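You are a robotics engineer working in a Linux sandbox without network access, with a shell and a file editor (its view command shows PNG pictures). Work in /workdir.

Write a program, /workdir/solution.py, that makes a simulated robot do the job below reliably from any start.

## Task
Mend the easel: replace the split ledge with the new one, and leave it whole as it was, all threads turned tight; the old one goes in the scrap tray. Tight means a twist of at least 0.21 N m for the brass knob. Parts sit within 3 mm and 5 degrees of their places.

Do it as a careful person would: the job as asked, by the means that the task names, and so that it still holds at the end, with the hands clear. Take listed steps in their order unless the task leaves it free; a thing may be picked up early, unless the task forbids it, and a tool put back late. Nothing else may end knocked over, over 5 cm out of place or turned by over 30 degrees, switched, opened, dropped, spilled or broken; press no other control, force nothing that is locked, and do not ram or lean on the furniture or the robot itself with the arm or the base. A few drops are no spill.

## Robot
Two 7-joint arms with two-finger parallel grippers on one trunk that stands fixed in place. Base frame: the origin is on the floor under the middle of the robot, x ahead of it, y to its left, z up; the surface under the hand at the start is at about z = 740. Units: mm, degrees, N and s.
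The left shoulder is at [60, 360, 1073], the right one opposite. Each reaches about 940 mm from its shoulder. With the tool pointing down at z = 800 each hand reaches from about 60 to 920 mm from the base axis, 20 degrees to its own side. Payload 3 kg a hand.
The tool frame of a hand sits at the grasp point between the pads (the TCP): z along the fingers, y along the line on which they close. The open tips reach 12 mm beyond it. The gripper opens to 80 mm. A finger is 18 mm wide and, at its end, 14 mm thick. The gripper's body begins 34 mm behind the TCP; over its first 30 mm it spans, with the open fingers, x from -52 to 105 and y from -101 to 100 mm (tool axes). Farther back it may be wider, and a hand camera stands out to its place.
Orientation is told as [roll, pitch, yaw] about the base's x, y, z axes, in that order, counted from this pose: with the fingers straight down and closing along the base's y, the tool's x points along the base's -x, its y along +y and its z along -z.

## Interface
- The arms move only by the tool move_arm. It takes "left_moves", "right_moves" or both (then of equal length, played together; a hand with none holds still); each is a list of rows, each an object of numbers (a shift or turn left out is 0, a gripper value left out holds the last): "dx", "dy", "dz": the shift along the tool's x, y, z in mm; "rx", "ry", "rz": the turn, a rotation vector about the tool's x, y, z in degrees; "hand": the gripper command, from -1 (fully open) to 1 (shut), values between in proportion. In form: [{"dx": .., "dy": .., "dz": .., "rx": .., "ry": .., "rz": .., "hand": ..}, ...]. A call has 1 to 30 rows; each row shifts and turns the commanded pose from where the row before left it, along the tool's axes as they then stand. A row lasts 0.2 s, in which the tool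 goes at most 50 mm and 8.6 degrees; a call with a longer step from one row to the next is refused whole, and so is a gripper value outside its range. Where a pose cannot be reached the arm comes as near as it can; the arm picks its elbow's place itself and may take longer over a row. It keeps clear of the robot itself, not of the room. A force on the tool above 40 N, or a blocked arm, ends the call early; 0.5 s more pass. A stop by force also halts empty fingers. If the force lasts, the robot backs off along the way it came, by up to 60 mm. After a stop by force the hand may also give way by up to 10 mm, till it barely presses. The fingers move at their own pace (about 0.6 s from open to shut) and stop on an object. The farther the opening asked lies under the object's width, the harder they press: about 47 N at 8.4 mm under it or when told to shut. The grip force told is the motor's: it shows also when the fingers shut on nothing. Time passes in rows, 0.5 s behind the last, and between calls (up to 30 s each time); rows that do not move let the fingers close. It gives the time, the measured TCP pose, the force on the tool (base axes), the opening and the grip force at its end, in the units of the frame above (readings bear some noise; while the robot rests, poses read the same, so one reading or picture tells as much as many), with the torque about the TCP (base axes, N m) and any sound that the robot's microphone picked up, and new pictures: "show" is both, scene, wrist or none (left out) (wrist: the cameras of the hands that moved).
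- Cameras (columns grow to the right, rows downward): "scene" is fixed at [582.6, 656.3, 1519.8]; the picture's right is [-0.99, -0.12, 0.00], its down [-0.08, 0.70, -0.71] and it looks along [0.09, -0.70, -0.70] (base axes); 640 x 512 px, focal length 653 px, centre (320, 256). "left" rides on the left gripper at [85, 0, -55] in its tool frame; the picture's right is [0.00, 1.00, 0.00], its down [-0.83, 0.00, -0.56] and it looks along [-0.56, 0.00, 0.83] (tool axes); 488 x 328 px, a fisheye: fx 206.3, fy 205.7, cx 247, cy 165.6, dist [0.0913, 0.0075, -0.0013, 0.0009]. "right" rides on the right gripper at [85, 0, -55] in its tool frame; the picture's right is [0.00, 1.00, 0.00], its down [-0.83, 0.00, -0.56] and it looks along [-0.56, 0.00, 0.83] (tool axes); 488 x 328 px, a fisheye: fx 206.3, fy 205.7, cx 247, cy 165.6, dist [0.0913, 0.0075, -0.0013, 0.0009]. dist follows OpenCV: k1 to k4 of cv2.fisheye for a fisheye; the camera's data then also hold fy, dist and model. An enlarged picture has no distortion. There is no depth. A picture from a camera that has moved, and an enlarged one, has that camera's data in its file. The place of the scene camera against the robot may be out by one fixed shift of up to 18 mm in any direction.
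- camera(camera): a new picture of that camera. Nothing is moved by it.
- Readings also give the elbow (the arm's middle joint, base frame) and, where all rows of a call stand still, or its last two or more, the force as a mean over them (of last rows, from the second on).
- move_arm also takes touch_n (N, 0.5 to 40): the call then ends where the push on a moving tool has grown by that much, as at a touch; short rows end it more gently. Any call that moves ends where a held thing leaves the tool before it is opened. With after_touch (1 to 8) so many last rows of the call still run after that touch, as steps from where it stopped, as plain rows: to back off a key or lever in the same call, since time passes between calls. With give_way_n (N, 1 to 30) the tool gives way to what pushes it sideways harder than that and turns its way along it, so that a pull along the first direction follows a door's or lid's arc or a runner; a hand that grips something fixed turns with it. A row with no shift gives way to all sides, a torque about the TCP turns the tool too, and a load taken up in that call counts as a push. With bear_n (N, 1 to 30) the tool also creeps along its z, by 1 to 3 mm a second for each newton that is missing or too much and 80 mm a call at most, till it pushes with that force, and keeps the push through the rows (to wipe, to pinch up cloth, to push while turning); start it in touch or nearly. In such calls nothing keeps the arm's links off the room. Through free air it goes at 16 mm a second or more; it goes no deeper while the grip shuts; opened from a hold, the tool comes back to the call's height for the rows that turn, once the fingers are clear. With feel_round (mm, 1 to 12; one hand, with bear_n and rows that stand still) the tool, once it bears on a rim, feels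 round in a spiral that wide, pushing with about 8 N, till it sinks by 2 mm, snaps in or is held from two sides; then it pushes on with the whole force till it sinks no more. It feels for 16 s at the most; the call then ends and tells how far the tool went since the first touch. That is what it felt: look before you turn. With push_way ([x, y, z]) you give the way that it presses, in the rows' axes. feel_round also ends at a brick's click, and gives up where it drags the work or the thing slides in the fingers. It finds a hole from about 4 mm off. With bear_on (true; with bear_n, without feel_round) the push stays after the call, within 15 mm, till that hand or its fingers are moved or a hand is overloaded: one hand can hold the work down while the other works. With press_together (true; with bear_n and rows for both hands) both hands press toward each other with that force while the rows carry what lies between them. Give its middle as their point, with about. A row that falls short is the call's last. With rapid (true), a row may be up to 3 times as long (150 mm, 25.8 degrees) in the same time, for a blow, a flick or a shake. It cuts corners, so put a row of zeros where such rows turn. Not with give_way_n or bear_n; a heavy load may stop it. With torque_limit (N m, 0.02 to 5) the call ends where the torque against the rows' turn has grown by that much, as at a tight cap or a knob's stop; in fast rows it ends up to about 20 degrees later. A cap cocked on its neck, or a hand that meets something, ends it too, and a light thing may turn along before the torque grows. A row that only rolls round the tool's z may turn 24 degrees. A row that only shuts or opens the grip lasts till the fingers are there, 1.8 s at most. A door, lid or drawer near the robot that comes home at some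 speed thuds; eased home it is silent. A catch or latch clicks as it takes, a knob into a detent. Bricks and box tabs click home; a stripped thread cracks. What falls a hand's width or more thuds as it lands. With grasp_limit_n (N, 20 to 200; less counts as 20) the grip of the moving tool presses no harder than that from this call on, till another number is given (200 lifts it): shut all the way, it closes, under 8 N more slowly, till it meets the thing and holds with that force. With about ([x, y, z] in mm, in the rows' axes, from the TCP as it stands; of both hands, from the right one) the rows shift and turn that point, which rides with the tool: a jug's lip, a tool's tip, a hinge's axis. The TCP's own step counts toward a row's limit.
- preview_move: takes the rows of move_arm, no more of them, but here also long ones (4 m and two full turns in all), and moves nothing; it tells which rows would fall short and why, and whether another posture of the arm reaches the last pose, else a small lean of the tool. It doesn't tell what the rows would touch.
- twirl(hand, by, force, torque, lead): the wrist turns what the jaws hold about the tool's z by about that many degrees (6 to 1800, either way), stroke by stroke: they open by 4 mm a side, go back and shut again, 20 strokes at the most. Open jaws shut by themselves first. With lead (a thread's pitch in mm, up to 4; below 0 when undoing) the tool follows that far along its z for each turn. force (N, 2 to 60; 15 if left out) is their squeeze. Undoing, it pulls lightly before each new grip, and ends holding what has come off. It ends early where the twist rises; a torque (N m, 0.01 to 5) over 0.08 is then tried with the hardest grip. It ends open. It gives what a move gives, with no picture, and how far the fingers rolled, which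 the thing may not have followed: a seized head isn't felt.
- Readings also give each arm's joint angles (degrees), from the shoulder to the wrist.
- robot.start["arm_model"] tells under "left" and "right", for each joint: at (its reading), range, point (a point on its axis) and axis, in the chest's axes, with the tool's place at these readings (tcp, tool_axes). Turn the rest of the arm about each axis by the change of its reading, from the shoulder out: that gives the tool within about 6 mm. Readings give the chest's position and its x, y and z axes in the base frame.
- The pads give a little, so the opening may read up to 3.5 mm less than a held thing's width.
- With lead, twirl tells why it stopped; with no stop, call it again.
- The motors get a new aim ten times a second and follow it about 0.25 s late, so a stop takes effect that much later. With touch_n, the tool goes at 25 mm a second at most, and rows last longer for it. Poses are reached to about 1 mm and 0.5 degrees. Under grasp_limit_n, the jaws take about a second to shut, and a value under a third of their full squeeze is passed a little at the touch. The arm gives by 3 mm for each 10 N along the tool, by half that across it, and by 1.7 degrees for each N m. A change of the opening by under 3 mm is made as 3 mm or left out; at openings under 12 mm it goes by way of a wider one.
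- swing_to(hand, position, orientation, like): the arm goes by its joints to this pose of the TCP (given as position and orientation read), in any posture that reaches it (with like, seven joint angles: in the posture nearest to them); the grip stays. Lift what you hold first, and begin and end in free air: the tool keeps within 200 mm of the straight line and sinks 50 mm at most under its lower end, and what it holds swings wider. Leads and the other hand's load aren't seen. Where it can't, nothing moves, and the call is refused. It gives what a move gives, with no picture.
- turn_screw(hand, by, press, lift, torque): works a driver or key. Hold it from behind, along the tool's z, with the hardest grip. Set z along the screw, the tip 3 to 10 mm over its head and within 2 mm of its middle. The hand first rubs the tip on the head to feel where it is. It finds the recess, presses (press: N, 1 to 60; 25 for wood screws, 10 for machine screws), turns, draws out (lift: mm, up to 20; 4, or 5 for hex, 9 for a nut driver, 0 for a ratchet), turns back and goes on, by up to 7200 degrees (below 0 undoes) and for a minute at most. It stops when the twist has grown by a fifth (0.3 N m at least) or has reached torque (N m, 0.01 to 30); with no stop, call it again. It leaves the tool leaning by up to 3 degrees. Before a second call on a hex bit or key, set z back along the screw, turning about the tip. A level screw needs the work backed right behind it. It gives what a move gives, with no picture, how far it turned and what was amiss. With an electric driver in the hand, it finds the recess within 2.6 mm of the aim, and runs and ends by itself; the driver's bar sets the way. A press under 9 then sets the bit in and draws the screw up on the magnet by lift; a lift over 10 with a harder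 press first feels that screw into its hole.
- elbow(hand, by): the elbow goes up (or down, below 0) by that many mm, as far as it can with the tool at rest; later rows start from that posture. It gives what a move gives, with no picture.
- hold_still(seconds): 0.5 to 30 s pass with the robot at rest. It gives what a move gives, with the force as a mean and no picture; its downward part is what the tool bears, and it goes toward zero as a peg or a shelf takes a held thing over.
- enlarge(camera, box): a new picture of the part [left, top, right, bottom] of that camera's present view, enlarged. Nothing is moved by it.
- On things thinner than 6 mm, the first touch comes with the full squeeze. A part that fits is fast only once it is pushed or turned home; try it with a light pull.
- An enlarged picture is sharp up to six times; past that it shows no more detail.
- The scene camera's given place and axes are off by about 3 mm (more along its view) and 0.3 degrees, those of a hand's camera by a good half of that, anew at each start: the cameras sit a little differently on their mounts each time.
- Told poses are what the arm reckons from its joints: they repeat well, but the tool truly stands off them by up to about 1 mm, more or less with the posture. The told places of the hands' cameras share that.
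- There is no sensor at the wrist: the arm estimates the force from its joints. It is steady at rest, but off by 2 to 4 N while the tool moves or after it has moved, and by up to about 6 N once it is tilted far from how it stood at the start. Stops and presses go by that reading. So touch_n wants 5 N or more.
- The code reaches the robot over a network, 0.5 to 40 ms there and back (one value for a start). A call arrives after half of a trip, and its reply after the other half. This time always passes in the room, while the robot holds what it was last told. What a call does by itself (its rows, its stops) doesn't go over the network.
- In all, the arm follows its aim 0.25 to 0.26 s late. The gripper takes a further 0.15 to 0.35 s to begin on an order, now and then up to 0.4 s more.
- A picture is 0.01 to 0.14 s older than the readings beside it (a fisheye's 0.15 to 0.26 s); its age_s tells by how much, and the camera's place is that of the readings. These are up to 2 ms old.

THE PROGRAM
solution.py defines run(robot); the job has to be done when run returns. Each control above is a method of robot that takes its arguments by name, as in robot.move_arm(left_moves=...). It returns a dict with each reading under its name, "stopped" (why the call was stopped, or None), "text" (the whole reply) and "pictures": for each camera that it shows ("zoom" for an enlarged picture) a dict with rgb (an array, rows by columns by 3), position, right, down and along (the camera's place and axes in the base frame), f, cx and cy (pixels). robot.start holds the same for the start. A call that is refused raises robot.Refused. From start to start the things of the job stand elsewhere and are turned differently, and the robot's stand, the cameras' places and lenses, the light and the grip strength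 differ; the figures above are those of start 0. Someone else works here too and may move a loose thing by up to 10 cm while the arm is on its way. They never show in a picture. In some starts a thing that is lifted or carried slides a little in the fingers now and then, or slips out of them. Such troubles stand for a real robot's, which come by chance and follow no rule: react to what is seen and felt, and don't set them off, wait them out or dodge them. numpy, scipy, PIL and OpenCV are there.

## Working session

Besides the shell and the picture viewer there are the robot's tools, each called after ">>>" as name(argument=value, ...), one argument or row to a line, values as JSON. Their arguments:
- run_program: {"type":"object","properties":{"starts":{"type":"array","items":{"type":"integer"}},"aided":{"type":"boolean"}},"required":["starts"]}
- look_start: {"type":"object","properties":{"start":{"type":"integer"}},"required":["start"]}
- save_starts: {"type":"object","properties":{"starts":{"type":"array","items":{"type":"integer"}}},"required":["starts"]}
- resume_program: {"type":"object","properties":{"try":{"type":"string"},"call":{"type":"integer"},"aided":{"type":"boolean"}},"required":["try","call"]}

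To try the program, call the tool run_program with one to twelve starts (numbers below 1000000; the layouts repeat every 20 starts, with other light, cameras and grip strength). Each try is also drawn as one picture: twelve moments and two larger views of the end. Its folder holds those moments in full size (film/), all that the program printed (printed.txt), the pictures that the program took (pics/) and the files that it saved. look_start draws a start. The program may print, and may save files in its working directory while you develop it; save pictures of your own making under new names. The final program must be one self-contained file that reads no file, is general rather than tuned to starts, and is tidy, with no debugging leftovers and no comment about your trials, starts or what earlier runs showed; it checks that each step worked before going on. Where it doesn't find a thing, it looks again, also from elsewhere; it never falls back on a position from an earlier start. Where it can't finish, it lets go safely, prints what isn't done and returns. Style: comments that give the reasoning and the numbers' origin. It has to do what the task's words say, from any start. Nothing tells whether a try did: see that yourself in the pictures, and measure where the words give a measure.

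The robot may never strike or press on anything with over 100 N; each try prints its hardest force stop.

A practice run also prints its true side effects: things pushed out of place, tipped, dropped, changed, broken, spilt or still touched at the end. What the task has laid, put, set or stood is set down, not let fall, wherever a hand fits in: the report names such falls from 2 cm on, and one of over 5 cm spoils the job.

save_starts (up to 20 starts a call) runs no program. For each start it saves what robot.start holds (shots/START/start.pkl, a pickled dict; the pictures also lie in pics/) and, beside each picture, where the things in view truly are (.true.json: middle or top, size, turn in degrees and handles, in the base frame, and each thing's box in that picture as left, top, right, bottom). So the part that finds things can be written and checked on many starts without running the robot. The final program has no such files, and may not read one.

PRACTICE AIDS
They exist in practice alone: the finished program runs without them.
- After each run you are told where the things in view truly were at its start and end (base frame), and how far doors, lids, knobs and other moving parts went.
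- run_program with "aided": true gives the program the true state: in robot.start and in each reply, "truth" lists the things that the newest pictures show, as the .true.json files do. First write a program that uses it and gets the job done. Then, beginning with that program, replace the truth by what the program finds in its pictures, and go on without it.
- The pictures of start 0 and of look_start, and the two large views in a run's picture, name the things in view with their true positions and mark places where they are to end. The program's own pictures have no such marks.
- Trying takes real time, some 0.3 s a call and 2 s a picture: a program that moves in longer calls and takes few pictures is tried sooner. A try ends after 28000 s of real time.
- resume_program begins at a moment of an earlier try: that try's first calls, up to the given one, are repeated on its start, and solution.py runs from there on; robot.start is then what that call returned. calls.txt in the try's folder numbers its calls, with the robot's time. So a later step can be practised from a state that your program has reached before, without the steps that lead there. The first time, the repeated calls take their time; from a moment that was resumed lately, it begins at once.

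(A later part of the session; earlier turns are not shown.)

```bash
cd /workdir; cat src/30_vision.py
```

```text
# ---------------------------------------------------------------------------
# Vision: a shape is found by laying its outline over the edges in pictures.
# ---------------------------------------------------------------------------


class View:
    """One picture with its camera, and the shapes that may stand in its way."""

    def __init__(self, picture, blockers=(), correction=np.eye(4)):
        self.frame = np.eye(4)
        axes = np.column_stack([picture[k] for k in ("right", "down", "along")])
        self.frame[:3, :3] = Rotation.from_matrix(axes).as_matrix()
        self.frame[:3, 3] = picture["position"]
        self.frame = correction @ self.frame
        self.focal = np.array([picture["f"], picture.get("fy", picture["f"])])
        self.centre = np.array([picture["cx"], picture["cy"]])
        self.dist = picture["dist"] if picture.get("model") == "fisheye" else None
        self.rgb = np.asarray(picture["rgb"])
        self.size = np.array(self.rgb.shape[1::-1])
        self.blockers = list(blockers)
        self._edges = {}

    @property
    def eye(self):
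        return self.frame[:3, 3]

    def project(self, points):
        """Pixel places, with pixel i reaching from i to i + 1."""
        local = (np.asarray(points, float) - self.eye) @ self.frame[:3, :3]
        if self.dist is None:
            return self.centre + self.focal * local[..., :2] / np.maximum(local[..., 2:], 1e-3)
        radius = np.maximum(norm(local[..., :2]), 1e-9)
        angle = np.minimum(np.arctan2(radius, local[..., 2]), 1.7)
        bent = angle * (1 + sum(k * angle ** (2 * i + 2) for i, k in enumerate(self.dist)))
        return self.centre + self.focal * local[..., :2] * (bent / radius)[..., None]

    def scale(self, point):
        """Pixels to the mm at that point."""
        return self.focal[0] / norm(np.asarray(point) - self.eye)

    def shows(self, uv, border=3):
        return ((uv > border) & (uv < self.size - border)).all(-1)

    def free(self, points):
        seen = self.shows(self.project(points))
        for shape, T, margin in self.blockers:
            back = inv(T)
            seen &= ~shape.hides(apply(back, points), apply(back, self.eye), margin)
        return seen

    @staticmethod
    def sample(image, uv):
        flat = (uv.reshape(-1, 2) - 0.5).astype(np.float32)
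        count = len(flat)
        flat = np.pad(flat, ((0, -count % 1024), (0, 0))).reshape(-1, 1024, 2)
        values = cv2.remap(image, flat, None, cv2.INTER_LINEAR, borderMode=cv2.BORDER_CONSTANT)
        return values.reshape(flat.size // 2, -1)[:count].reshape(*uv.shape[:-1], -1)

    def tints(self, points):
        """Colour without brightness, as log red/green and log green/blue; not a number at hidden points."""
        r, g, b = np.log(self.sample(cv2.blur(self.rgb, (3, 3)), self.project(points)) + 20.0).T
        return np.where(self.free(points)[:, None], np.c_[r - g, g - b], np.nan)

    def edges(self, blur):
        """The colour gradient's tensor (xx, xy, yy), in units of the picture's grain."""
        blur = round(max(blur, 1.0) * 2) / 2
        if blur not in self._edges:
            # Logarithms make an edge as strong in the shade as in the light. Differences of
            # colour count double: they tell materials apart, and shadows hardly have any.
            r, g, b = cv2.split(np.log(cv2.GaussianBlur(self.rgb.astype(np.float32), (0, 0), blur) + 20))
            channels = cv2.merge([(r + g + b) / 3, 1.4 * (r - g), 1.4 * (g - b)])
            dx = cv2.Sobel(channels, cv2.CV_32F, 1, 0)
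            dy = cv2.Sobel(channels, cv2.CV_32F, 0, 1)
            tensor = cv2.merge([(dx * dx).sum(2), (dx * dy).sum(2), (dy * dy).sum(2)])
            self._edges[blur] = tensor / max(np.median(tensor[..., 0] + tensor[..., 2]), 1e-6)
        return self._edges[blur]

    def across(self, uv, normal, blur):
        """Strength of the edge at uv across the normal, and that of a line crossing it."""
        xx, xy, yy = np.moveaxis(self.sample(self.edges(blur), uv), -1, 0)
        nx, ny = normal[..., 0], normal[..., 1]
        square = np.maximum(xx * nx * nx + 2 * xy * nx * ny + yy * ny * ny, 0)
        return np.sqrt(square), np.sqrt(np.maximum(xx + yy - square, 0))

    def normals(self, points, tangents):
        uv = self.project(points)
        along = self.project(points + 0.3 * tangents) - uv
        along /= np.maximum(norm(along), 1e-9)[..., None]
        return uv, along[..., ::-1] * (-1, 1)

    def outline(self, model, T, blocked=True):
        """Visible edge points of the model (shapes with their poses in it), in the base frame."""
        placed = [(shape, T @ offset) for shape, offset in model]
        points, tangents = [], []
        for shape, at in placed:
            P, D = shape.outline(apply(inv(at), self.eye))
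            P, D = apply(at, P), D @ at[:3, :3].T
            # An edge that runs almost toward the camera has no direction in the picture.
            sight = P - self.eye
            seen = np.abs((sight * D).sum(1)) < 0.97 * norm(sight)
            if blocked:
                seen &= self.free(P)
            for other, there in placed:
                if there is not at:
                    seen &= ~other.hides(apply(inv(there), P), apply(inv(there), self.eye), -0.05)
            points.append(P[seen])
            tangents.append(D[seen])
        return np.vstack(points), np.vstack(tangents)

    def in_sight(self, model, T):
        """Whether enough of the model's outline shows for a fit to count; a few edges fit anywhere."""
        return len(self.outline(model, T)[0]) > 0.4 * len(self.outline(model, T, blocked=False)[0])


def alone(shape):
    return [(shape, np.eye(4))]


def edge_marks(view, points, tangents, reach):
    """For each outline point, where the likeliest edge within reach (mm) crosses its normal."""
    uv, normal = view.normals(points, tangents)
    pixels = np.maximum(reach * view.focal[0] / norm(points - view.eye), 2.0)
    steps = np.linspace(-1, 1, 21)
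    line = uv[:, None] + (pixels[:, None] * steps)[..., None] * normal[:, None]
    strength, crossing = view.across(line, normal[:, None], min(np.median(pixels) / 5, 2.0))
    peak = (strength[:, 1:-1] >= strength[:, :-2]) & (strength[:, 1:-1] > strength[:, 2:])
    clean = np.maximum(strength - 2 * crossing, 0)[:, 1:-1] * peak
    best = np.argmax(np.sqrt(clean) * np.exp(-steps[1:-1] ** 2), axis=1)
    row = np.arange(len(points))
    before, top, after = (strength[row, best + k] for k in range(3))
    fraction = np.clip(0.5 * (before - after) / np.minimum(before - 2 * top + after, -1e-6), -0.5, 0.5)
    offset = pixels * (steps[best + 1] + fraction * (steps[1] - steps[0]))
    weight = np.clip((clean[row, best] - 1.5) / 5, 0, 1)
    return uv + offset[:, None] * normal, normal, weight


def residuals(model, T, views, reach):
    """The visible outline points, each with the way across its edge, its distance from it (mm) and its weight."""
    found = [(np.zeros((0, 3)), np.zeros((0, 3)), np.zeros(0), np.zeros(0))]
    for view in views:
        points, tangents = view.outline(model, T)
        if len(points):
            marks, normal, weight = edge_marks(view, points, tangents, reach)
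            uv = view.project(points)
            scale = view.focal[0] / norm(points - view.eye)
            slope = np.column_stack([((view.project(points + 0.1 * axis) - uv) * normal).sum(1) / 0.1
                                     for axis in np.eye(3)]) / scale[:, None]
            found.append((points, slope, ((marks - uv) * normal).sum(1) / scale, weight))
    return [np.concatenate(column) for column in zip(*found)]


def on_edge(error, weight, reach):
    return (weight > 0.05) & (np.abs(error) < 0.6 * reach)


def refine(model, T, views, freedom, reaches=(3.0, 2.0, 1.3, 0.9, 0.9)):
    """Least-squares fit of the model's pose to the edges near its outline.

    freedom: 6 x n, the allowed motions (shift, turn) about the model's origin, in base axes.
    Returns the pose and the share of the outline that lies on an edge.
    """
    share = 0.0
    for reach in reaches:
        points, slope, error, weight = residuals(model, T, views, reach)
        if len(points) < 12:
            return T, 0.0
        A = np.hstack([slope, np.radians(np.cross(points - T[:3, 3], slope))]) @ freedom
        step = np.zeros(A.shape[1])
        for width in reach * np.array([1.0, 0.6, 0.4, 0.3, 0.3]):
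            w = weight / (1 + ((error - A @ step) / width) ** 2) ** 2
            step = np.linalg.solve(A.T @ (A * w[:, None]) + 0.3 * np.eye(len(step)), A.T @ (w * error))
        motion = freedom @ step
        T = pose(T[:3, 3] + motion[:3], turn=motion[3:]) @ shifted(T, -T[:3, 3])
        share = np.mean(on_edge(error - A @ step, weight, reach))
    return T, share


def end_share(model, T, view, reach=0.9):
    """That share among the edges which fix the model along its length; the plain share, if few of them show."""
    _, slope, error, weight = residuals(model, T, [view], reach)
    hits = on_edge(error, weight, reach)
    ends = np.abs(slope @ T[:3, 1]) > np.abs(slope @ T[:3, 0])
    return (hits[ends].sum() + 12 * hits.mean()) / (ends.sum() + 12)


FREE = np.eye(6)
UPRIGHT = FREE[:, [0, 1, 2, 5]]
SLIDING = FREE[:, [0, 1, 5]]
SHIFTING = FREE[:, [0, 1, 2]]


def search(model, start, views, reach, turns, cell=2.0, keep=5):
    """The best few poses of the model within reach (mm) of the start, at any of the turns.

    Each picture is mapped onto level planes at the heights of the model's level edges. Sliding
    the model over the table then only slides its edges in those maps, which is quick to try.
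    """
    bins = 16
    corners = np.vstack([apply(start @ offset, shape.points) for shape, offset in model])
    slide = int(np.ceil(reach / cell))
    half = slide + int(norm(corners[:, :2] - start[:2, 3]).max() / cell) + 2
    ticks = cell * np.arange(-half, half + 1)
    grid = np.stack(np.meshgrid(start[0, 3] + ticks, start[1, 3] + ticks, [0.0], indexing="ij"), -1)[:, :, 0]
    maps = {}

    def edge_map(view, level):
        if (view, level) not in maps:
            plane = grid + (0, 0, level * cell)
            uv = view.project(plane)
            du, dv = view.project(plane + (1, 0, 0)) - uv, view.project(plane + (0, 1, 0)) - uv
            xx, xy, yy = np.moveaxis(view.sample(view.edges(0.4 * cell * view.scale(start[:3, 3])), uv), -1, 0)
            layers = []
            for angle in np.arange(bins) * np.pi / bins:
                tx, ty = np.moveaxis((np.cos(angle) * du + np.sin(angle) * dv).astype(np.float32), -1, 0)
                along = np.maximum((xx * tx * tx + 2 * xy * tx * ty + yy * ty * ty) / (tx * tx + ty * ty + 1e-9), 0)
                clean = np.sqrt(np.maximum(xx + yy - along, 0)) - 3 * np.sqrt(along)
                layers.append(cv2.GaussianBlur(np.sqrt(np.clip((clean - 1.5) / 10, 0, 1)), (0, 0), 0.7))
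            # Clutter has edges every way; only what stands out from that counts.
            free = view.free(plane.reshape(-1, 3)).reshape(plane.shape[:2])
            maps[view, level] = (np.array(layers) - np.mean(layers, axis=0)) * free
        return maps[view, level]

    poses = [pose(start[:3, 3], turn) @ shifted(start, -start[:3, 3]) for turn in turns]
    scores = np.zeros((len(poses), 2 * slide + 1, 2 * slide + 1), np.float32)
    for score, T in zip(scores, poses):
        sums, counts = np.zeros((2, *score.shape), np.float32), np.zeros((2, 1, 1))
        for view in views:
            points, tangents = view.outline(model, T, blocked=False)
            level = np.flatnonzero(np.abs(tangents[:, 2]) < 0.5)
            for k in level[::max(1, len(level) // 200)]:
                i, j = np.round((points[k, :2] - start[:2, 3]) / cell).astype(int) + half - slide
                way = round(np.arctan2(tangents[k, 1], tangents[k, 0]) * bins / np.pi) % bins
                end = int(abs(tangents[k] @ T[:3, 0]) > 0.7)
                sums[end] += edge_map(view, round(points[k, 2] / cell))[way, i:i + len(score), j:j + len(score)]
                counts[end] += 1
        # Any straight edge suits a bar's sides, so the worse of sides and ends counts most.
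        mean = sums.sum(0) / max(counts.sum(), 1)
        score += mean + 2 * ((sums + 4 * mean) / (counts + 4)).min(0)
    found = []
    for _ in range(keep):
        k, i, j = np.unravel_index(np.argmax(scores), scores.shape)
        found.append(shifted(poses[k], (cell * (i - slide), cell * (j - slide), 0)))
        near = np.abs(wrap(np.array(turns) - turns[k])) < 12
        scores[near, max(i - 2, 0):i + 3, max(j - 2, 0):j + 3] = -np.inf
    return found
```

```bash
cd /workdir; cat src/40_arm.py
```

```text
# ---------------------------------------------------------------------------
# An arm with its camera.
# ---------------------------------------------------------------------------
DOWN = np.diag([-1.0, 1.0, -1.0, 1.0])  # the tool frame at roll = pitch = yaw = 0
TIP = 12.0  # the fingers reach this far beyond the TCP
WRIST = pose((0, 0, -200))  # in the tool frame
TOUCH_N = 6.0  # just above the 2 to 4 N by which the force reading is off in motion
PASS_OVER = 22.0  # room kept when passing over things
REACH = 797.0  # from the shoulder, seen from above, with the tool down at working height


class Setback(Exception):
    """A step went wrong in a way that another try may mend."""


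def path(start, target, count, spin=0.0):
    """Poses on the straight line; spin is a turn about the vertical, which may go the long way round."""
    rest = turn_of(pose(yaw=-spin) @ target @ inv(start))
    centred = shifted(start, -start[:3, 3])
    return [pose(start[:3, 3] + t * (target - start)[:3, 3], t * spin) @ pose(turn=t * rest) @ centred
            for t in np.linspace(0, 1, count + 1)]


def rows_along(start, target, pace, spin=0.0):
    """The rows for that line: pace mm to the row, and just under the 8.6 degrees that a row may turn."""
    turn = abs(spin) + norm(turn_of(pose(yaw=-spin) @ target @ inv(start)))
    poses = path(start, target, int(max(norm((target - start)[:3, 3]) / pace, turn / 8)) + 1, spin)
    steps = [inv(a) @ b for a, b in zip(poses, poses[1:])]
    return [dict(zip(("dx", "dy", "dz", "rx", "ry", "rz"), map(float, [*T[:3, 3], *turn_of(T)]))) for T in steps]


class Arm:
    def __init__(self, robot, name, readings):
        self.robot, self.name, self.readings = robot, name, readings
        self.side = 1 if name == "left" else -1
        model = robot.start["arm_model"][name]
        self.shoulder = np.array(model["point"][0][:2])
        self.mid_roll = np.mean(model["range"][6])
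        self.lens_pose = self.pose
        self.lens = View(robot.start["pictures"][name], [(finger_shape(self.opening), self.pose, 1.5)])
        self.camera_error = np.eye(4)  # in the tool frame
        self.calibrated = False
        self.load = None

    def read(self, key):
        return np.array(self.readings[f"{self.name}_{key}"], float)

    @property
    def pose(self):
        turn = Rotation.from_euler("xyz", self.read("orientation"), degrees=True).as_rotvec(degrees=True)
        return pose(self.read("position"), turn=turn) @ DOWN

    @property
    def opening(self):
        return max(round(float(self.read("gripper_width"))), 0)

    @property
    def laden(self):
        """Whether the easel hangs on the hand: it pulls with some 12 N, a single part with 1 N."""
        return self.read("ft_force")[2] < -6.5

    @property
    def roll_now(self):
        return self.read("joint angles")[6] - self.mid_roll

    def call(self, control, **arguments):
        """Runs a control, and tells why it stopped, if it did."""
        try:
            reply = getattr(self.robot, control)(**arguments)
        except self.robot.Refused as refusal:
            raise Setback(f"the {self.name} arm refused {control}: {refusal}")
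        self.readings.update(reply)
        return reply["stopped"] or ""

    def play(self, rows, **options):
        """Plays the rows. Tells whether they ended at a touch; any other stop is a setback."""
        stop = ""
        for first in range(0, len(rows), 30):
            stop = self.call("move_arm", **{f"{self.name}_moves": rows[first:first + 30]}, **options)
            if stop:
                break
        part = self.load
        if part and ("left the tool" in stop or self.opening < part.grip.width - 6):
            self.load, part.place, part.fallen, part.pose = None, LOST, True, self.pose @ part.in_hand
            raise Setback(f"the {part.name} slipped out of the fingers")
        if stop and not ("touch_n" in options and "force" in stop):
            raise Setback(f"the {self.name} arm stopped: {stop}")
        return bool(stop)

    def move(self, target, spin=0.0, pace=30.0, via=None, **options):
        """Straight to the target, or by way of one other pose.

        The rows start from the measured pose, so that the arm's lag doesn't add up.
        """
        if via is None:
            rows = rows_along(self.pose, target, pace, spin)
        else:
            rows = rows_along(self.pose, via, pace) + rows_along(via, target, pace)
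        # A last row of rest: pictures are up to 0.26 s older than the readings.
        touched = self.play(rows + [{}], **options)
        if not touched and norm((self.pose - target)[:3, 3]) > 12:
            raise Setback(f"the {self.name} arm fell short of its aim")
        return touched

    def rise(self, by, **options):
        return self.move(shifted(self.pose, (0, 0, by)), **options)

    def feel_to(self, target, pace=2.0):
        """Lines up, then goes up or down to the target unless something is in the way; returns the height left.

        A touch counts when it comes twice at one place, since the force reading alone can trip one.
        """
        stopped_at = None
        for _ in range(6):
            if not self.move(target, pace=pace, via=at_height(target, self.pose[2, 3]), touch_n=TOUCH_N):
                break
            if stopped_at is not None and abs(self.pose[2, 3] - stopped_at) < 1.2:
                break
            stopped_at = self.pose[2, 3]
        return abs(self.pose[2, 3] - target[2, 3])

    def roll(self, by, pace=15.0, **options):
        count = int(abs(by) / pace) + 1
        self.play([{"rz": by / count}] * count + [{}, {}], **options)

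    def set_fingers(self, opening):
        self.play([{"hand": 1 - opening / 40}])

    def roll_at(self, target):
        """How far from the middle of its range the last joint would stand at the target.

        With the tool down, that joint follows the hand's yaw less its bearing from the shoulder.
        """
        def twist(T):
            away = T[:2, 3] - self.shoulder
            return yaw_of(T) - np.degrees(np.arctan2(away[1], away[0]))
        return wrap(self.roll_now + self.side * (twist(target) - twist(self.pose)))

    def spin_to(self, target):
        """The turn about the vertical that takes the hand to the target within the last joint's range."""
        short = wrap(yaw_of(target) - yaw_of(self.pose))
        return short + 360 * round((self.side * (self.roll_at(target) - self.roll_now) - short) / 360)

    def within_reach(self, T):
        """The nearest pose where the arm is neither folded up nor stretched, nor on the other's side."""
        away = np.array([max(T[0, 3], 280), self.side * max(self.side * T[1, 3], -70)]) - self.shoulder
        xy = self.shoulder + away * np.clip(norm(away), 295, REACH - 10) / norm(away)
        return shifted(T, (*(xy - T[:2, 3]), 0))

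    def suits(self, T):
        """In reach, and short of the ends of the last joint's 164 degrees each way, near which the tool strays.

        The fingers mustn't point away from the shoulder either: the wrist would straighten, and flip.
        """
        away = (T @ WRIST)[:2, 3] - self.shoulder
        return norm(away) < REACH and abs(self.roll_at(T)) < 148 and T[:2, 2] @ away < 0.2 * norm(away)

    def bodies(self, T):
        """The hand, and what it holds, with the tool at T."""
        held = [(self.load.shape, T @ self.load.in_hand)] if self.load else []
        return [hand_at(T, self.opening)] + held

    def clear_height(self, poses, obstacles):
        """The lowest height of the TCP at which it passes over the obstacles at all these poses."""
        points = [apply(shifted(at, (0, 0, -T[2, 3])), shape.points) for T in poses for shape, at in self.bodies(T)]
        return rise_to_clear(np.vstack(points), obstacles, PASS_OVER)

    def travel(self, target, obstacles):
        """Up, across, and down to the target, or to as near above it as leaves room."""
        start, spin = self.pose, self.spin_to(target)
        count = int(max(norm((target - start)[:2, 3]) / 20, abs(spin) / 10)) + 1
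        end = max(target[2, 3], self.clear_height([target], obstacles))
        over = self.clear_height(path(start, target, count, spin), obstacles)
        if start[2, 3] < over - 2:
            self.move(at_height(start, over))
        self.move(at_height(target, max(over, end)), spin)
        if over > end + 2:
            self.move(at_height(target, end))

    def look(self, points, blockers=(), at_load=False):
        """An enlarged picture that takes in these points."""
        H = self.pose
        uv = np.clip(self.lens.project(apply(self.lens_pose @ inv(H), points)), 0, self.lens.size)
        middle = (uv.min(0) + uv.max(0)) / 2
        # It is sharp up to six times (a box of 82 px), and gets stretched beyond 80 degrees (290 px).
        # Its corners have to stay within the fisheye's round field.
        half = np.clip((uv.max(0) - uv.min(0)).max() / 2 + 6, 41, 145)
        room = np.array([np.sqrt(245 ** 2 - self.lens.centre[1] ** 2), self.lens.size[1] / 2 - 2]) - half
        middle = self.lens.centre + np.clip(middle - self.lens.centre, -room, room)
        self.call("enlarge", camera=self.name, box=[int(v) for v in (*(middle - half), *(middle + half))])
        blockers = [(finger_shape(self.opening), H), *blockers, *([] if at_load else self.bodies(H)[1:])]
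        return View(self.readings["pictures"]["zoom"], [(shape, T, 1.5) for shape, T in blockers],
                    H @ self.camera_error @ inv(H))
```

```bash
cd /workdir; sed -n 1,420p src/50_job.py
```

```text
# ---------------------------------------------------------------------------
# The job.
# ---------------------------------------------------------------------------
ON_EASEL, LOOSE, HELD, LOST = "on the easel", "loose", "held", "lost"
TIGHT = 0.21  # N m, as the task says
# The least share of an outline that has to lie on edges. Chance gives about 0.2, a clear true match 0.7.
SURE = 0.5
FAIR = 0.37  # where many of the edges are wood on wood: in a ledge, or between seated parts
FAINT = 0.25  # for the whole easel, which has still more such edges, and so many that chance counts less
LIKELY = 0.2  # from afar, for a closer look
IN_PLACE = 2.5  # the task's 3 mm, less the error of measuring
TRIES = 6
STROKE = 180.0  # of the wrist at a knob, well within the last joint's range
NUDGES = [(0, 0), (1, 0), (-1, 0), (0, 1), (0, -1)]  # the arm reaches a pose only to about 1 mm
BOARD = np.array([(-310, -480), (230, 480)])  # from the easel: our part of the table; other work and walls lie beyond
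RIGHT_PARK = (40, -220)  # from the easel: behind the tray
LIGHT_GRIP = 24.0  # 3 mm under a knob's width across its flats: about a third of the full squeeze


class GiveUp(Exception):
    pass


class Grip:
    """A way to hold a part: the tool's pose in its frame, and the width that the fingers close on.

    It takes the part as it lies in `lie`, and lays it down as in `then`. Without these, it is for the upright part.
    """

    def __init__(self, tool, width, room=18, lie=None, then=None):
        self.pose, self.width, self.opening, self.lie, self.then = tool, width, width + room, lie, then
        self.tips = lie is not None and lie[2, :3] @ then[2, :3] < 0.9
        self.failures = 0

    def hand(self, at):
        return hand_at(at @ self.pose, self.opening)


def grips_across(x, ys, z, width, side=1):
    """Each hand starts with its camera on its own side, where its last joint is near mid range."""
    return [Grip(pose((x, side * y, z), side * yaw) @ DOWN, width) for y in ys for yaw in (-90, 90)]


def ledge_grips(side):
    """By front lip and rib; where the hand has no room for that, lengthwise by an end block."""
    ends = [Grip(pose((-17, y, 27), yaw) @ DOWN, 18, room=12) for y in (-71, 71) for yaw in (0, 180)]
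    return grips_across(-20, (8, -28, 28), 27, 30, side) + ends


def knob_grips(side):
    return [Grip(pose((0, 0, 19), side * yaw) @ DOWN, 28) for yaw in range(-90, 270, 45)]


def lying(shape, turned):
    """The pose of the shape, so turned, on the ground with its middle over the origin."""
    return shifted(turned, (*-apply(turned, shape.middle)[:2], -shape.lowest(turned)))


def fallen_grips(shape, turn, tippings=(), y=0.0):
    """Grips for the shape as it lies after that turn: some that tip it, then upright ones that only carry it.

    A tipping (y, z, way, lean, last lean) has the hand's back toward +y or -y, and leans the hand toward its back,
    about the line on which the fingers close. Over the board it may lean by 46 degrees that way, and
    by 20 toward its camera; the fingers' corners then reach 15 mm below the TCP.
    """
    lie, grips = lying(shape, pose(turn=turn)), []
    carrying = [(y, max(apply(lie, shape.points)[:, 2].max() - 14, 13.5), way, 0, 0) for way in (-1, 1)]
    pads = np.mgrid[-9:10:2, -40:41, -10:13:2].reshape(3, -1).T
    for y, z, way, lean, last_lean in [*tippings, *carrying]:
        tool = inv(lie) @ pose((0, y, z), 90 * way) @ pose(turn=(0, lean, 0)) @ DOWN
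        across = pads[shape.contains(apply(tool, pads)) > 0, 1]
        then = lying(shape, pose(turn=(0, last_lean - lean, 0)) @ pose(yaw=-90 * way) @ lie)
        grips.append(Grip(tool @ pose((0, (across.min() + across.max()) / 2, 0)), int(np.ptp(across)) + 1, 18, lie, then))
    return grips


def fallen_bar_grips(shape):
    """A bar on its side or back is stood on end, and from there laid down upright.

    It is held so near its end that this stays clear of the gripper's body.
    """
    (width, length, height), grips = shape.high - shape.low, []
    for turn, top in (90, width), (180, height), (270, width):
        tippings = [(end * (length / 2 - 22), max(top - 14, 16.5), end, 45, -45) for end in (-1, 1)]
        grips += fallen_grips(shape, (0, turn, 0), tippings)
    for end in -1, 1:
        grips += fallen_grips(shape, (90 * end, 0, 0), [(end * (height / 2 - 16.5), length - 22, end, -45, 45)])
    return grips


def fallen_knob_grips():
    """It may lie on head and neck, on the head's rim or on the dome, and rights itself from within 30 degrees."""
    grips = []
    for tilt in 62, 90, 180:
        y, lean = -4.5 * np.sin(np.radians(tilt)), max(46 - tilt, -20)  # the head's middle is 4.5 mm off the knob's
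        grips += fallen_grips(KNOB, (tilt, 0, 0), [(y, 16.5, 1, lean, 46), (y, 16.5, -1, 46, lean)], y)
    return grips


class Part:
    """A part, what is believed of it, and how it is handled.

    seat: its place on the easel. grips: the first is for work at the easel. park: where it is
    best laid meanwhile, from the easel. rest: how it lies upright on a level top. sweep: the turn
    about the vertical after which its outline is the same.
    """

    def __init__(self, name, shape, seat, grips, park=(-120, 200), rest=np.eye(4), sweep=360):
        self.name, self.shape, self.seat, self.grips = name, shape, pose(seat), grips
        self.park, self.rest, self.sweep = park, rest, sweep
        self.model, self.least_share = alone(shape), FAIR if shape is LEDGE else SURE
        self.place, self.pose, self.grip, self.in_hand = ON_EASEL, None, grips[0], None
        self.fallen = False
        self.firm_strokes = 0  # of a knob: how many in a row have found it tight

    @property
    def lies(self):
        """The ways in which it may now lie."""
        others = {id(grip.lie): grip.lie for grip in self.grips if grip.lie is not None and self.fallen}
        return [self.rest, *others.values()]

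    def grips_at(self, T):
        lie = max(self.lies, key=lambda lie: lie[2, :3] @ T[2, :3])
        return [grip for grip in self.grips if grip.lie is (None if lie is self.rest else lie)]

    def laid(self):
        """How it is to be laid down from the present grip."""
        return self.rest if self.grip.then is None else self.grip.then

    def search(self, at, views, reach, keep=5):
        """Poses worth fitting, on a level top round that point."""
        found = []
        for lie in self.lies:
            sweep = self.sweep if lie is self.rest else 360
            found += search(self.model, shifted(lie, at), views, reach, np.arange(-sweep / 2, sweep / 2, 4), keep=keep)
        return found

    def freedom(self, wanted):
        """A knob is too stubby to show a small lean."""
        return UPRIGHT if self.shape is KNOB else wanted

    def shows(self, T, share, view):
        """Whether a fit is truly the part. A bar's long edges fit anywhere along it, so its ends count apart."""
        return share > self.least_share and end_share(self.model, T, view) > FAIR


def around(model, T, margin):
    """Points that a picture has to take in to show the model with a margin."""
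    points = np.vstack([apply(T @ offset, shape.points[::5]) for shape, offset in model])
    return np.vstack([points + step for step in margin * np.vstack([np.eye(3)[:2], -np.eye(3)[:2]])])


def best(fits):
    return max(fits, key=lambda fit: fit[1])


def bettered(fit, others):
    """The fit where the thing was expected stands, unless another is better by more than chance."""
    other = best(others)
    return other if other[1] > fit[1] + 0.03 else fit


def likely(model, guesses, view, freedom):
    """The two guesses that best fit a picture from afar, if they are worth a closer look."""
    fits = [refine(model, T, [view], SLIDING, (5, 3, 2)) for T in guesses]
    fits = [refine(model, T, [view], freedom, (3, 2, 1.5)) for T, _ in fits if view.in_sight(model, T)]
    return [T for T, share in sorted(fits, key=lambda fit: -fit[1])[:2] if share > LIKELY]


class Job:
    def __init__(self, robot):
        readings = dict(robot.start)
        self.left, self.right = Arm(robot, "left", readings), Arm(robot, "right", readings)
        # Ledges and canvas are held 8 mm off their middle: only so does the hand, with its
        # box on one side, go down between the rods.
        self.old = Part("split ledge", LEDGE, (0, 0, 36), ledge_grips(-1), RIGHT_PARK)
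        self.old.grips += [grip for grip in fallen_bar_grips(LEDGE) if not grip.tips]  # scrap may lie any way up
        self.new = Part("new ledge", LEDGE, (0, 0, 36), ledge_grips(1) + fallen_bar_grips(LEDGE))
        self.new.place = LOST
        self.canvas = Part("canvas", CANVAS, (-19.5, 0, 50), grips_across(0, (8, -20, 40, -45), 70, 16),
                           (-160, 0), sweep=180)
        # Its 7 mm lip, 43 mm from the back edge, makes the holder lean on a table; on another part it leans more.
        self.holder = Part("canvas holder", HOLDER, (0, 0, 140), grips_across(-11, (0, -35, 35), 17, 48),
                           (-130, 330), pose((0, 0, 2.1), turn=(0, 9.5, 0)))
        self.holder.grips += fallen_bar_grips(HOLDER) + fallen_grips(HOLDER, (0, 22, 0))
        self.crown = Part("crown bar", CROWN, (0, 0, 172), grips_across(0, (0, -40, 40), 13.5, 24),
                          (-160, 160), sweep=180)
        # The crown bar is the same either way up.
        self.crown.grips += [grip for grip in fallen_bar_grips(CROWN) if tilt_of(grip.lie) < 135]
        self.knobs = [Part(f"{name} knob", KNOB, (0, side * ROD_Y, KNOB_Z), knob_grips(1) + fallen_knob_grips(),
                           (x, 380), sweep=1) for name, side, x in (("left", 1, 10), ("right", -1, -50))]
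        self.parts = [self.old, self.new, self.canvas, self.holder, self.crown, *self.knobs]
        # The left arm has the new ledge and the free mat on its side, and the right one the tray.
        self.for_right_arm, self.working = [self.old], self.left
        self.easel = self.home = self.tray = self.leaflet = None
        self.overviews, self.mat_tint, self.yellow, self.bad_spots = [], None, False, []

    # ----- what is known -----

    @property
    def floor(self):
        return BOARD_Z if self.easel is None else self.easel[2, 3]

    def assembly(self, without=None):
        seated = [(part.shape, part.seat) for part in self.parts if part.place == ON_EASEL and part is not without]
        return [(FOOT, np.eye(4)), (RODS, np.eye(4))] + seated

    def things(self, without=None, easel=True):
        """All that is known to stand about, as (shape, pose)."""
        found = [(part.shape, part.pose) for part in self.parts if part.place == LOOSE and part is not without]
        found += [(shape, T) for shape, T in ((TRAY, self.tray), (LEAFLET, self.leaflet)) if T is not None]
        if easel and self.easel is not None:
            found += [(shape, self.easel @ seat) for shape, seat in self.assembly(without)]
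        return found

    def beneath(self, part):
        """The part on the board, straight under where it was last known to be."""
        return shifted(part.pose, (0, 0, self.floor - part.shape.lowest(part.pose)))

    def obstacles(self):
        # Anything may have been shifted meanwhile, so the board counts as covered with low parts.
        lost = [(part.shape, self.beneath(part)) for part in self.parts if part.place == LOST and part.pose is not None]
        return self.things() + lost + [(LITTER, pose((0, 0, self.floor)))]

    def onto_board(self, T, margin=0):
        """The nearest pose that is over the board by the margin."""
        local = inv(self.home) @ T
        local[:2, 3] = np.clip(local[:2, 3], BOARD[0] + margin, BOARD[1] - margin)
        return self.home @ local

    def on_mat(self, points):
        return norm(self.tints(points * (1, 1, 0) + (0, 0, self.floor)) - self.mat_tint) < 0.15

    def borne(self, part, T):
        """Whether the part, at T, would rest on something and not in it, to the 4 mm by which a fit may be out."""
        points = apply(T, part.shape.points)
        heights = points[:, 2] - self.floor
        sunk = heights < np.where(self.on_mat(points), -4, -13)  # beside the board, the table is 9 mm lower
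        return not sunk.any() and min(heights.min(), gap([(part.shape, T)], self.things(part))) < 4

    def go(self, arm, target):
        arm.travel(target, self.obstacles())

    def go_to_look(self, arm, target):
        self.go(arm, arm.within_reach(self.onto_board(target, 80)))

    def withdraw(self, arm):
        """Straight up, till the hand is above everything."""
        rise = arm.clear_height([arm.pose], self.obstacles()) - arm.pose[2, 3]
        if rise > 2:
            arm.rise(rise, pace=20)

    def rest(self, arm):
        """Out of the other arm's way, and low, which keeps the forearm off shelves beside the table."""
        self.withdraw(arm)
        self.go(arm, self.home @ pose((40, 300 * arm.side, 140), -90 * arm.side) @ DOWN)

    def arm_for(self, part):
        """The arm that handles the part, with its camera calibrated and the other arm out of its way."""
        arm = self.right if part in self.for_right_arm else self.left
        if arm is not self.working:
            self.rest(self.working)
            self.working = arm
        if not arm.calibrated:
            self.calibrate(arm)
            self.settle_height(arm, self.home[2, 3])
        return arm

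    # ----- finding things -----

    def hover(self, arm, centre, yaw=0):
        """Takes the hand high over the board, but well short of its ends, beyond which walls stand.

        The right elbow works under a wall shelf, so that hand stays nearer and only just clears the stripped easel.
        """
        y = np.clip(centre[1], self.home[1, 3] - 250, self.home[1, 3] + 330)
        z = self.floor + (300 if arm is self.left else 215)
        self.go_to_look(arm, pose((centre[0], y, z), yaw - 90 * arm.side) @ DOWN)

    def overview(self, arm, centre, yaw, reach, blockers):
        """A picture of the board within reach of the centre, from above everything on it."""
        self.hover(arm, centre, yaw)
        corners = [(centre[0] + x, centre[1] + y, self.floor) for x in (-reach, reach) for y in (-reach, reach)]
        return arm.look(corners, blockers)

    def hunt(self, arm, model, start, seek, blockers, freedom=SLIDING, reach=130):
        """Yields poses worth a closer look: round the start, then from other sides, then farther off.

        seek(point, views, reach) gives guesses round a point of the board.
        """
        for x, y, yaw in (0, 0, 0), (0, 0, 90), (0, 0, -90), (0, 200, 0), (0, -200, 0), (-150, 0, 0), (150, 0, 0):
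            centre = (start[0, 3] + x, start[1, 3] + y, self.floor)
            view = self.overview(arm, centre, yaw, reach + 70, blockers)
            guesses = [T for T in seek(centre, [view], reach) if np.allclose(self.onto_board(T), T)]
            yield from likely(model, guesses, view, freedom)

    def examine(self, arm, model, guess, freedom, blockers, margin=12):
        """Fits the model near the guess in a new picture; returns pose, share and picture."""
        view = arm.look(around(model, guess, margin), blockers)
        T, share = refine(model, guess, [view], freedom)
        if share < SURE + 0.15:
            near = search(model, guess, [view], margin + 4, np.arange(-8, 9, 2), cell=1.0, keep=2)
            T, share = bettered((T, share), [refine(model, G, [view], freedom) for G in near])
        if freedom[2].any():
            # A fit can catch on neighbouring edges a little nearer or farther.
            ray = apply(T, model[-1][1][:3, 3]) - view.eye
            others = [shifted(T, step * ray / norm(ray)) for step in (-3, 3)]
            T, share = bettered((T, share), [refine(model, G, [view], freedom, (1.3, 0.9, 0.9)) for G in others])
        return T, share, view

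    def see_easel(self, arm, station=(-30, 0, 265)):
        """Finds the easel afresh, which is light and may have shifted, with the TCP at the station."""
        def seek(at, views, reach):
            return search(self.assembly(), pose(at, yaw_of(self.easel)), views, reach, np.arange(-40, 41, 4))

        def guesses():
            yield self.easel
            if arm.load:  # it would hide too much
                self.park(arm)
            yield from self.hunt(arm, self.assembly(), self.easel, seek, self.things(easel=False))
        for guess in guesses():
            self.go_to_look(arm, guess @ pose(station, -90 * arm.side) @ DOWN)
            freedom = SLIDING if arm.calibrated else UPRIGHT
            T, share, view = self.examine(arm, self.assembly(), guess, freedom, self.things(easel=False))
            if share > FAINT:
                self.easel = T
                return view
        raise GiveUp("the easel wasn't found")

    def survey(self):
        """Finds the easel roughly, gets the right arm out of the way, calibrates the left camera and looks round."""
        arm = self.left
        model, start = self.assembly(), pose((600, 10, BOARD_Z))  # the middle of where both arms reach
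        views = [arm.lens, self.right.lens]
        for station in (600, 160), (480, 160), (720, 160), None:
            guesses = search(model, start, views, 220, np.arange(-40, 41, 5), cell=3)
            self.home, share = best(refine(model, T, views, SLIDING, (6, 4, 3)) for T in guesses)
            if share > LIKELY or station is None:
                break
            views = [self.overview(arm, station, 0, 300, ())]
        self.easel = self.home
        self.right.rise(min(1020 - self.right.pose[2, 3], 0))
        self.rest(self.right)
        self.calibrate(arm)
        self.settle_height(arm, self.feel_floor(arm))
        self.home = self.easel
        self.find_leaflet(arm)
        self.find_tray(arm)
        self.map_mat(arm)
        self.new.pose = shifted(self.home, (30, 190, 0))  # the search begins on the left arm's part of the board
        self.recover(arm, self.new)
        knob = self.knobs[1]
        if norm((self.home @ knob.seat)[:2, 3] - arm.shoulder) > REACH - 20:  # the easel may creep that far
            self.for_right_arm.append(knob)
            knob.grips, knob.park = knob_grips(-1) + fallen_knob_grips(), RIGHT_PARK

    def calibrate(self, arm):
        """Finds how the camera truly sits on the hand, from the easel as seen at three rolls of the hand.

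        The camera's error turns with the hand and the easel's doesn't, so least squares parts them.
        """
        self.see_easel(arm, (0, 0, 270))
        top = self.easel @ pose((0, 0, 170))
        rows, seen = [], []
        for yaw in 0, 90, -90:
            self.go_to_look(arm, self.easel @ pose((0, 0, 270), yaw - 90 * arm.side) @ DOWN)
            T, share, _ = self.examine(arm, self.assembly(), self.easel, FREE, self.things(easel=False))
            if share < FAINT:
                raise Setback("the easel didn't show well enough to calibrate the camera")
            R, lever = arm.pose[:3, :3], (top - arm.pose)[:3, 3]
            swing = np.radians(np.cross(R.T, lever).T)
            rows.append(np.hstack([np.eye(6), -np.block([[R, swing], [0 * R, R]])]))
            seen.append([*(apply(T, (0, 0, 170)) - top[:3, 3]), *turn_of(T @ inv(top))])
        weight = np.tile([1 / 0.2] * 3 + [1 / 0.15] * 3, len(rows))  # a fit is good to 0.2 mm and 0.15 degrees
        prior = np.diag([0.01] * 6 + [1 / 2] * 3 + [1 / 0.2] * 3)  # the camera to 2 mm and 0.2 degrees
        error = np.linalg.lstsq(np.vstack([np.vstack(rows) * weight[:, None], prior]),
                                np.r_[np.ravel(seen) * weight, np.zeros(12)], rcond=None)[0]
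        arm.camera_error = pose(error[6:9], turn=error[9:]) @ arm.camera_error
        self.easel = pose(self.easel[:3, 3] + error[:3], yaw_of(self.easel) + error[5])

    def feel_floor(self, arm):
        """The true height of the board, from a touch on the crown bar."""
        top = self.easel @ self.crown.seat @ pose((0, 0, CROWN.high[2] + TIP), -90) @ DOWN
        arm.set_fingers(4)
        self.go(arm, top)
        arm.move(shifted(top, (0, 0, 10)))
        arm.feel_to(shifted(top, (0, 0, -9)))
        error = arm.pose[2, 3] - top[2, 3]
        self.withdraw(arm)
        arm.set_fingers(80)
        if abs(error) > 7:
            raise Setback("the crown bar wasn't felt where it was seen")
        return self.floor + error

    def settle_height(self, arm, floor):
        """Rolling tells nothing of the camera's place along the tool; the board's true height does."""
        arm.camera_error = pose((0, 0, self.floor - floor)) @ arm.camera_error
        self.easel = shifted(self.easel, (0, 0, floor - self.floor))
        arm.calibrated = True

    def find_leaflet(self, arm):
        """The leaflet stands behind the board, where the hand could meet it."""
        model, views = [(LEAFLET, pose(turn=(0, 30, 0)))], [arm.lens, self.right.lens]
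        starts = [shifted(self.home, (230, y, 0)) for y in range(-200, 201, 100)]
        for station in 0, 200, None:
            guesses = [T for start in starts
                       for T in search(model, start, views, 70, np.arange(-30, 31, 2), cell=5, keep=2)]
            T, share = best(refine(model, T, views, SLIDING, (20, 14, 10, 7, 5, 5)) for T in guesses)
            if share > SURE - 0.05:
                self.leaflet = T @ model[0][1]
            if self.leaflet is not None or station is None:
                return
            self.go_to_look(arm, self.home @ pose((-120, station, 400)) @ DOWN)
            views = [arm.look(around(model, starts[2], 150), self.things())]

    def map_mat(self, arm):
        """Pictures that tell where the mat lies bare. Its colour is taken from round the easel's foot."""
        self.overviews = [self.overview(arm, apply(self.home, (-80, y, 0))[:2], 0, 220, self.things())
                          for y in (-100, 130, 330)]
        ring = np.array([(x, y, 0) for x in range(-100, 90, 5) for y in range(-100, 115, 5)
```

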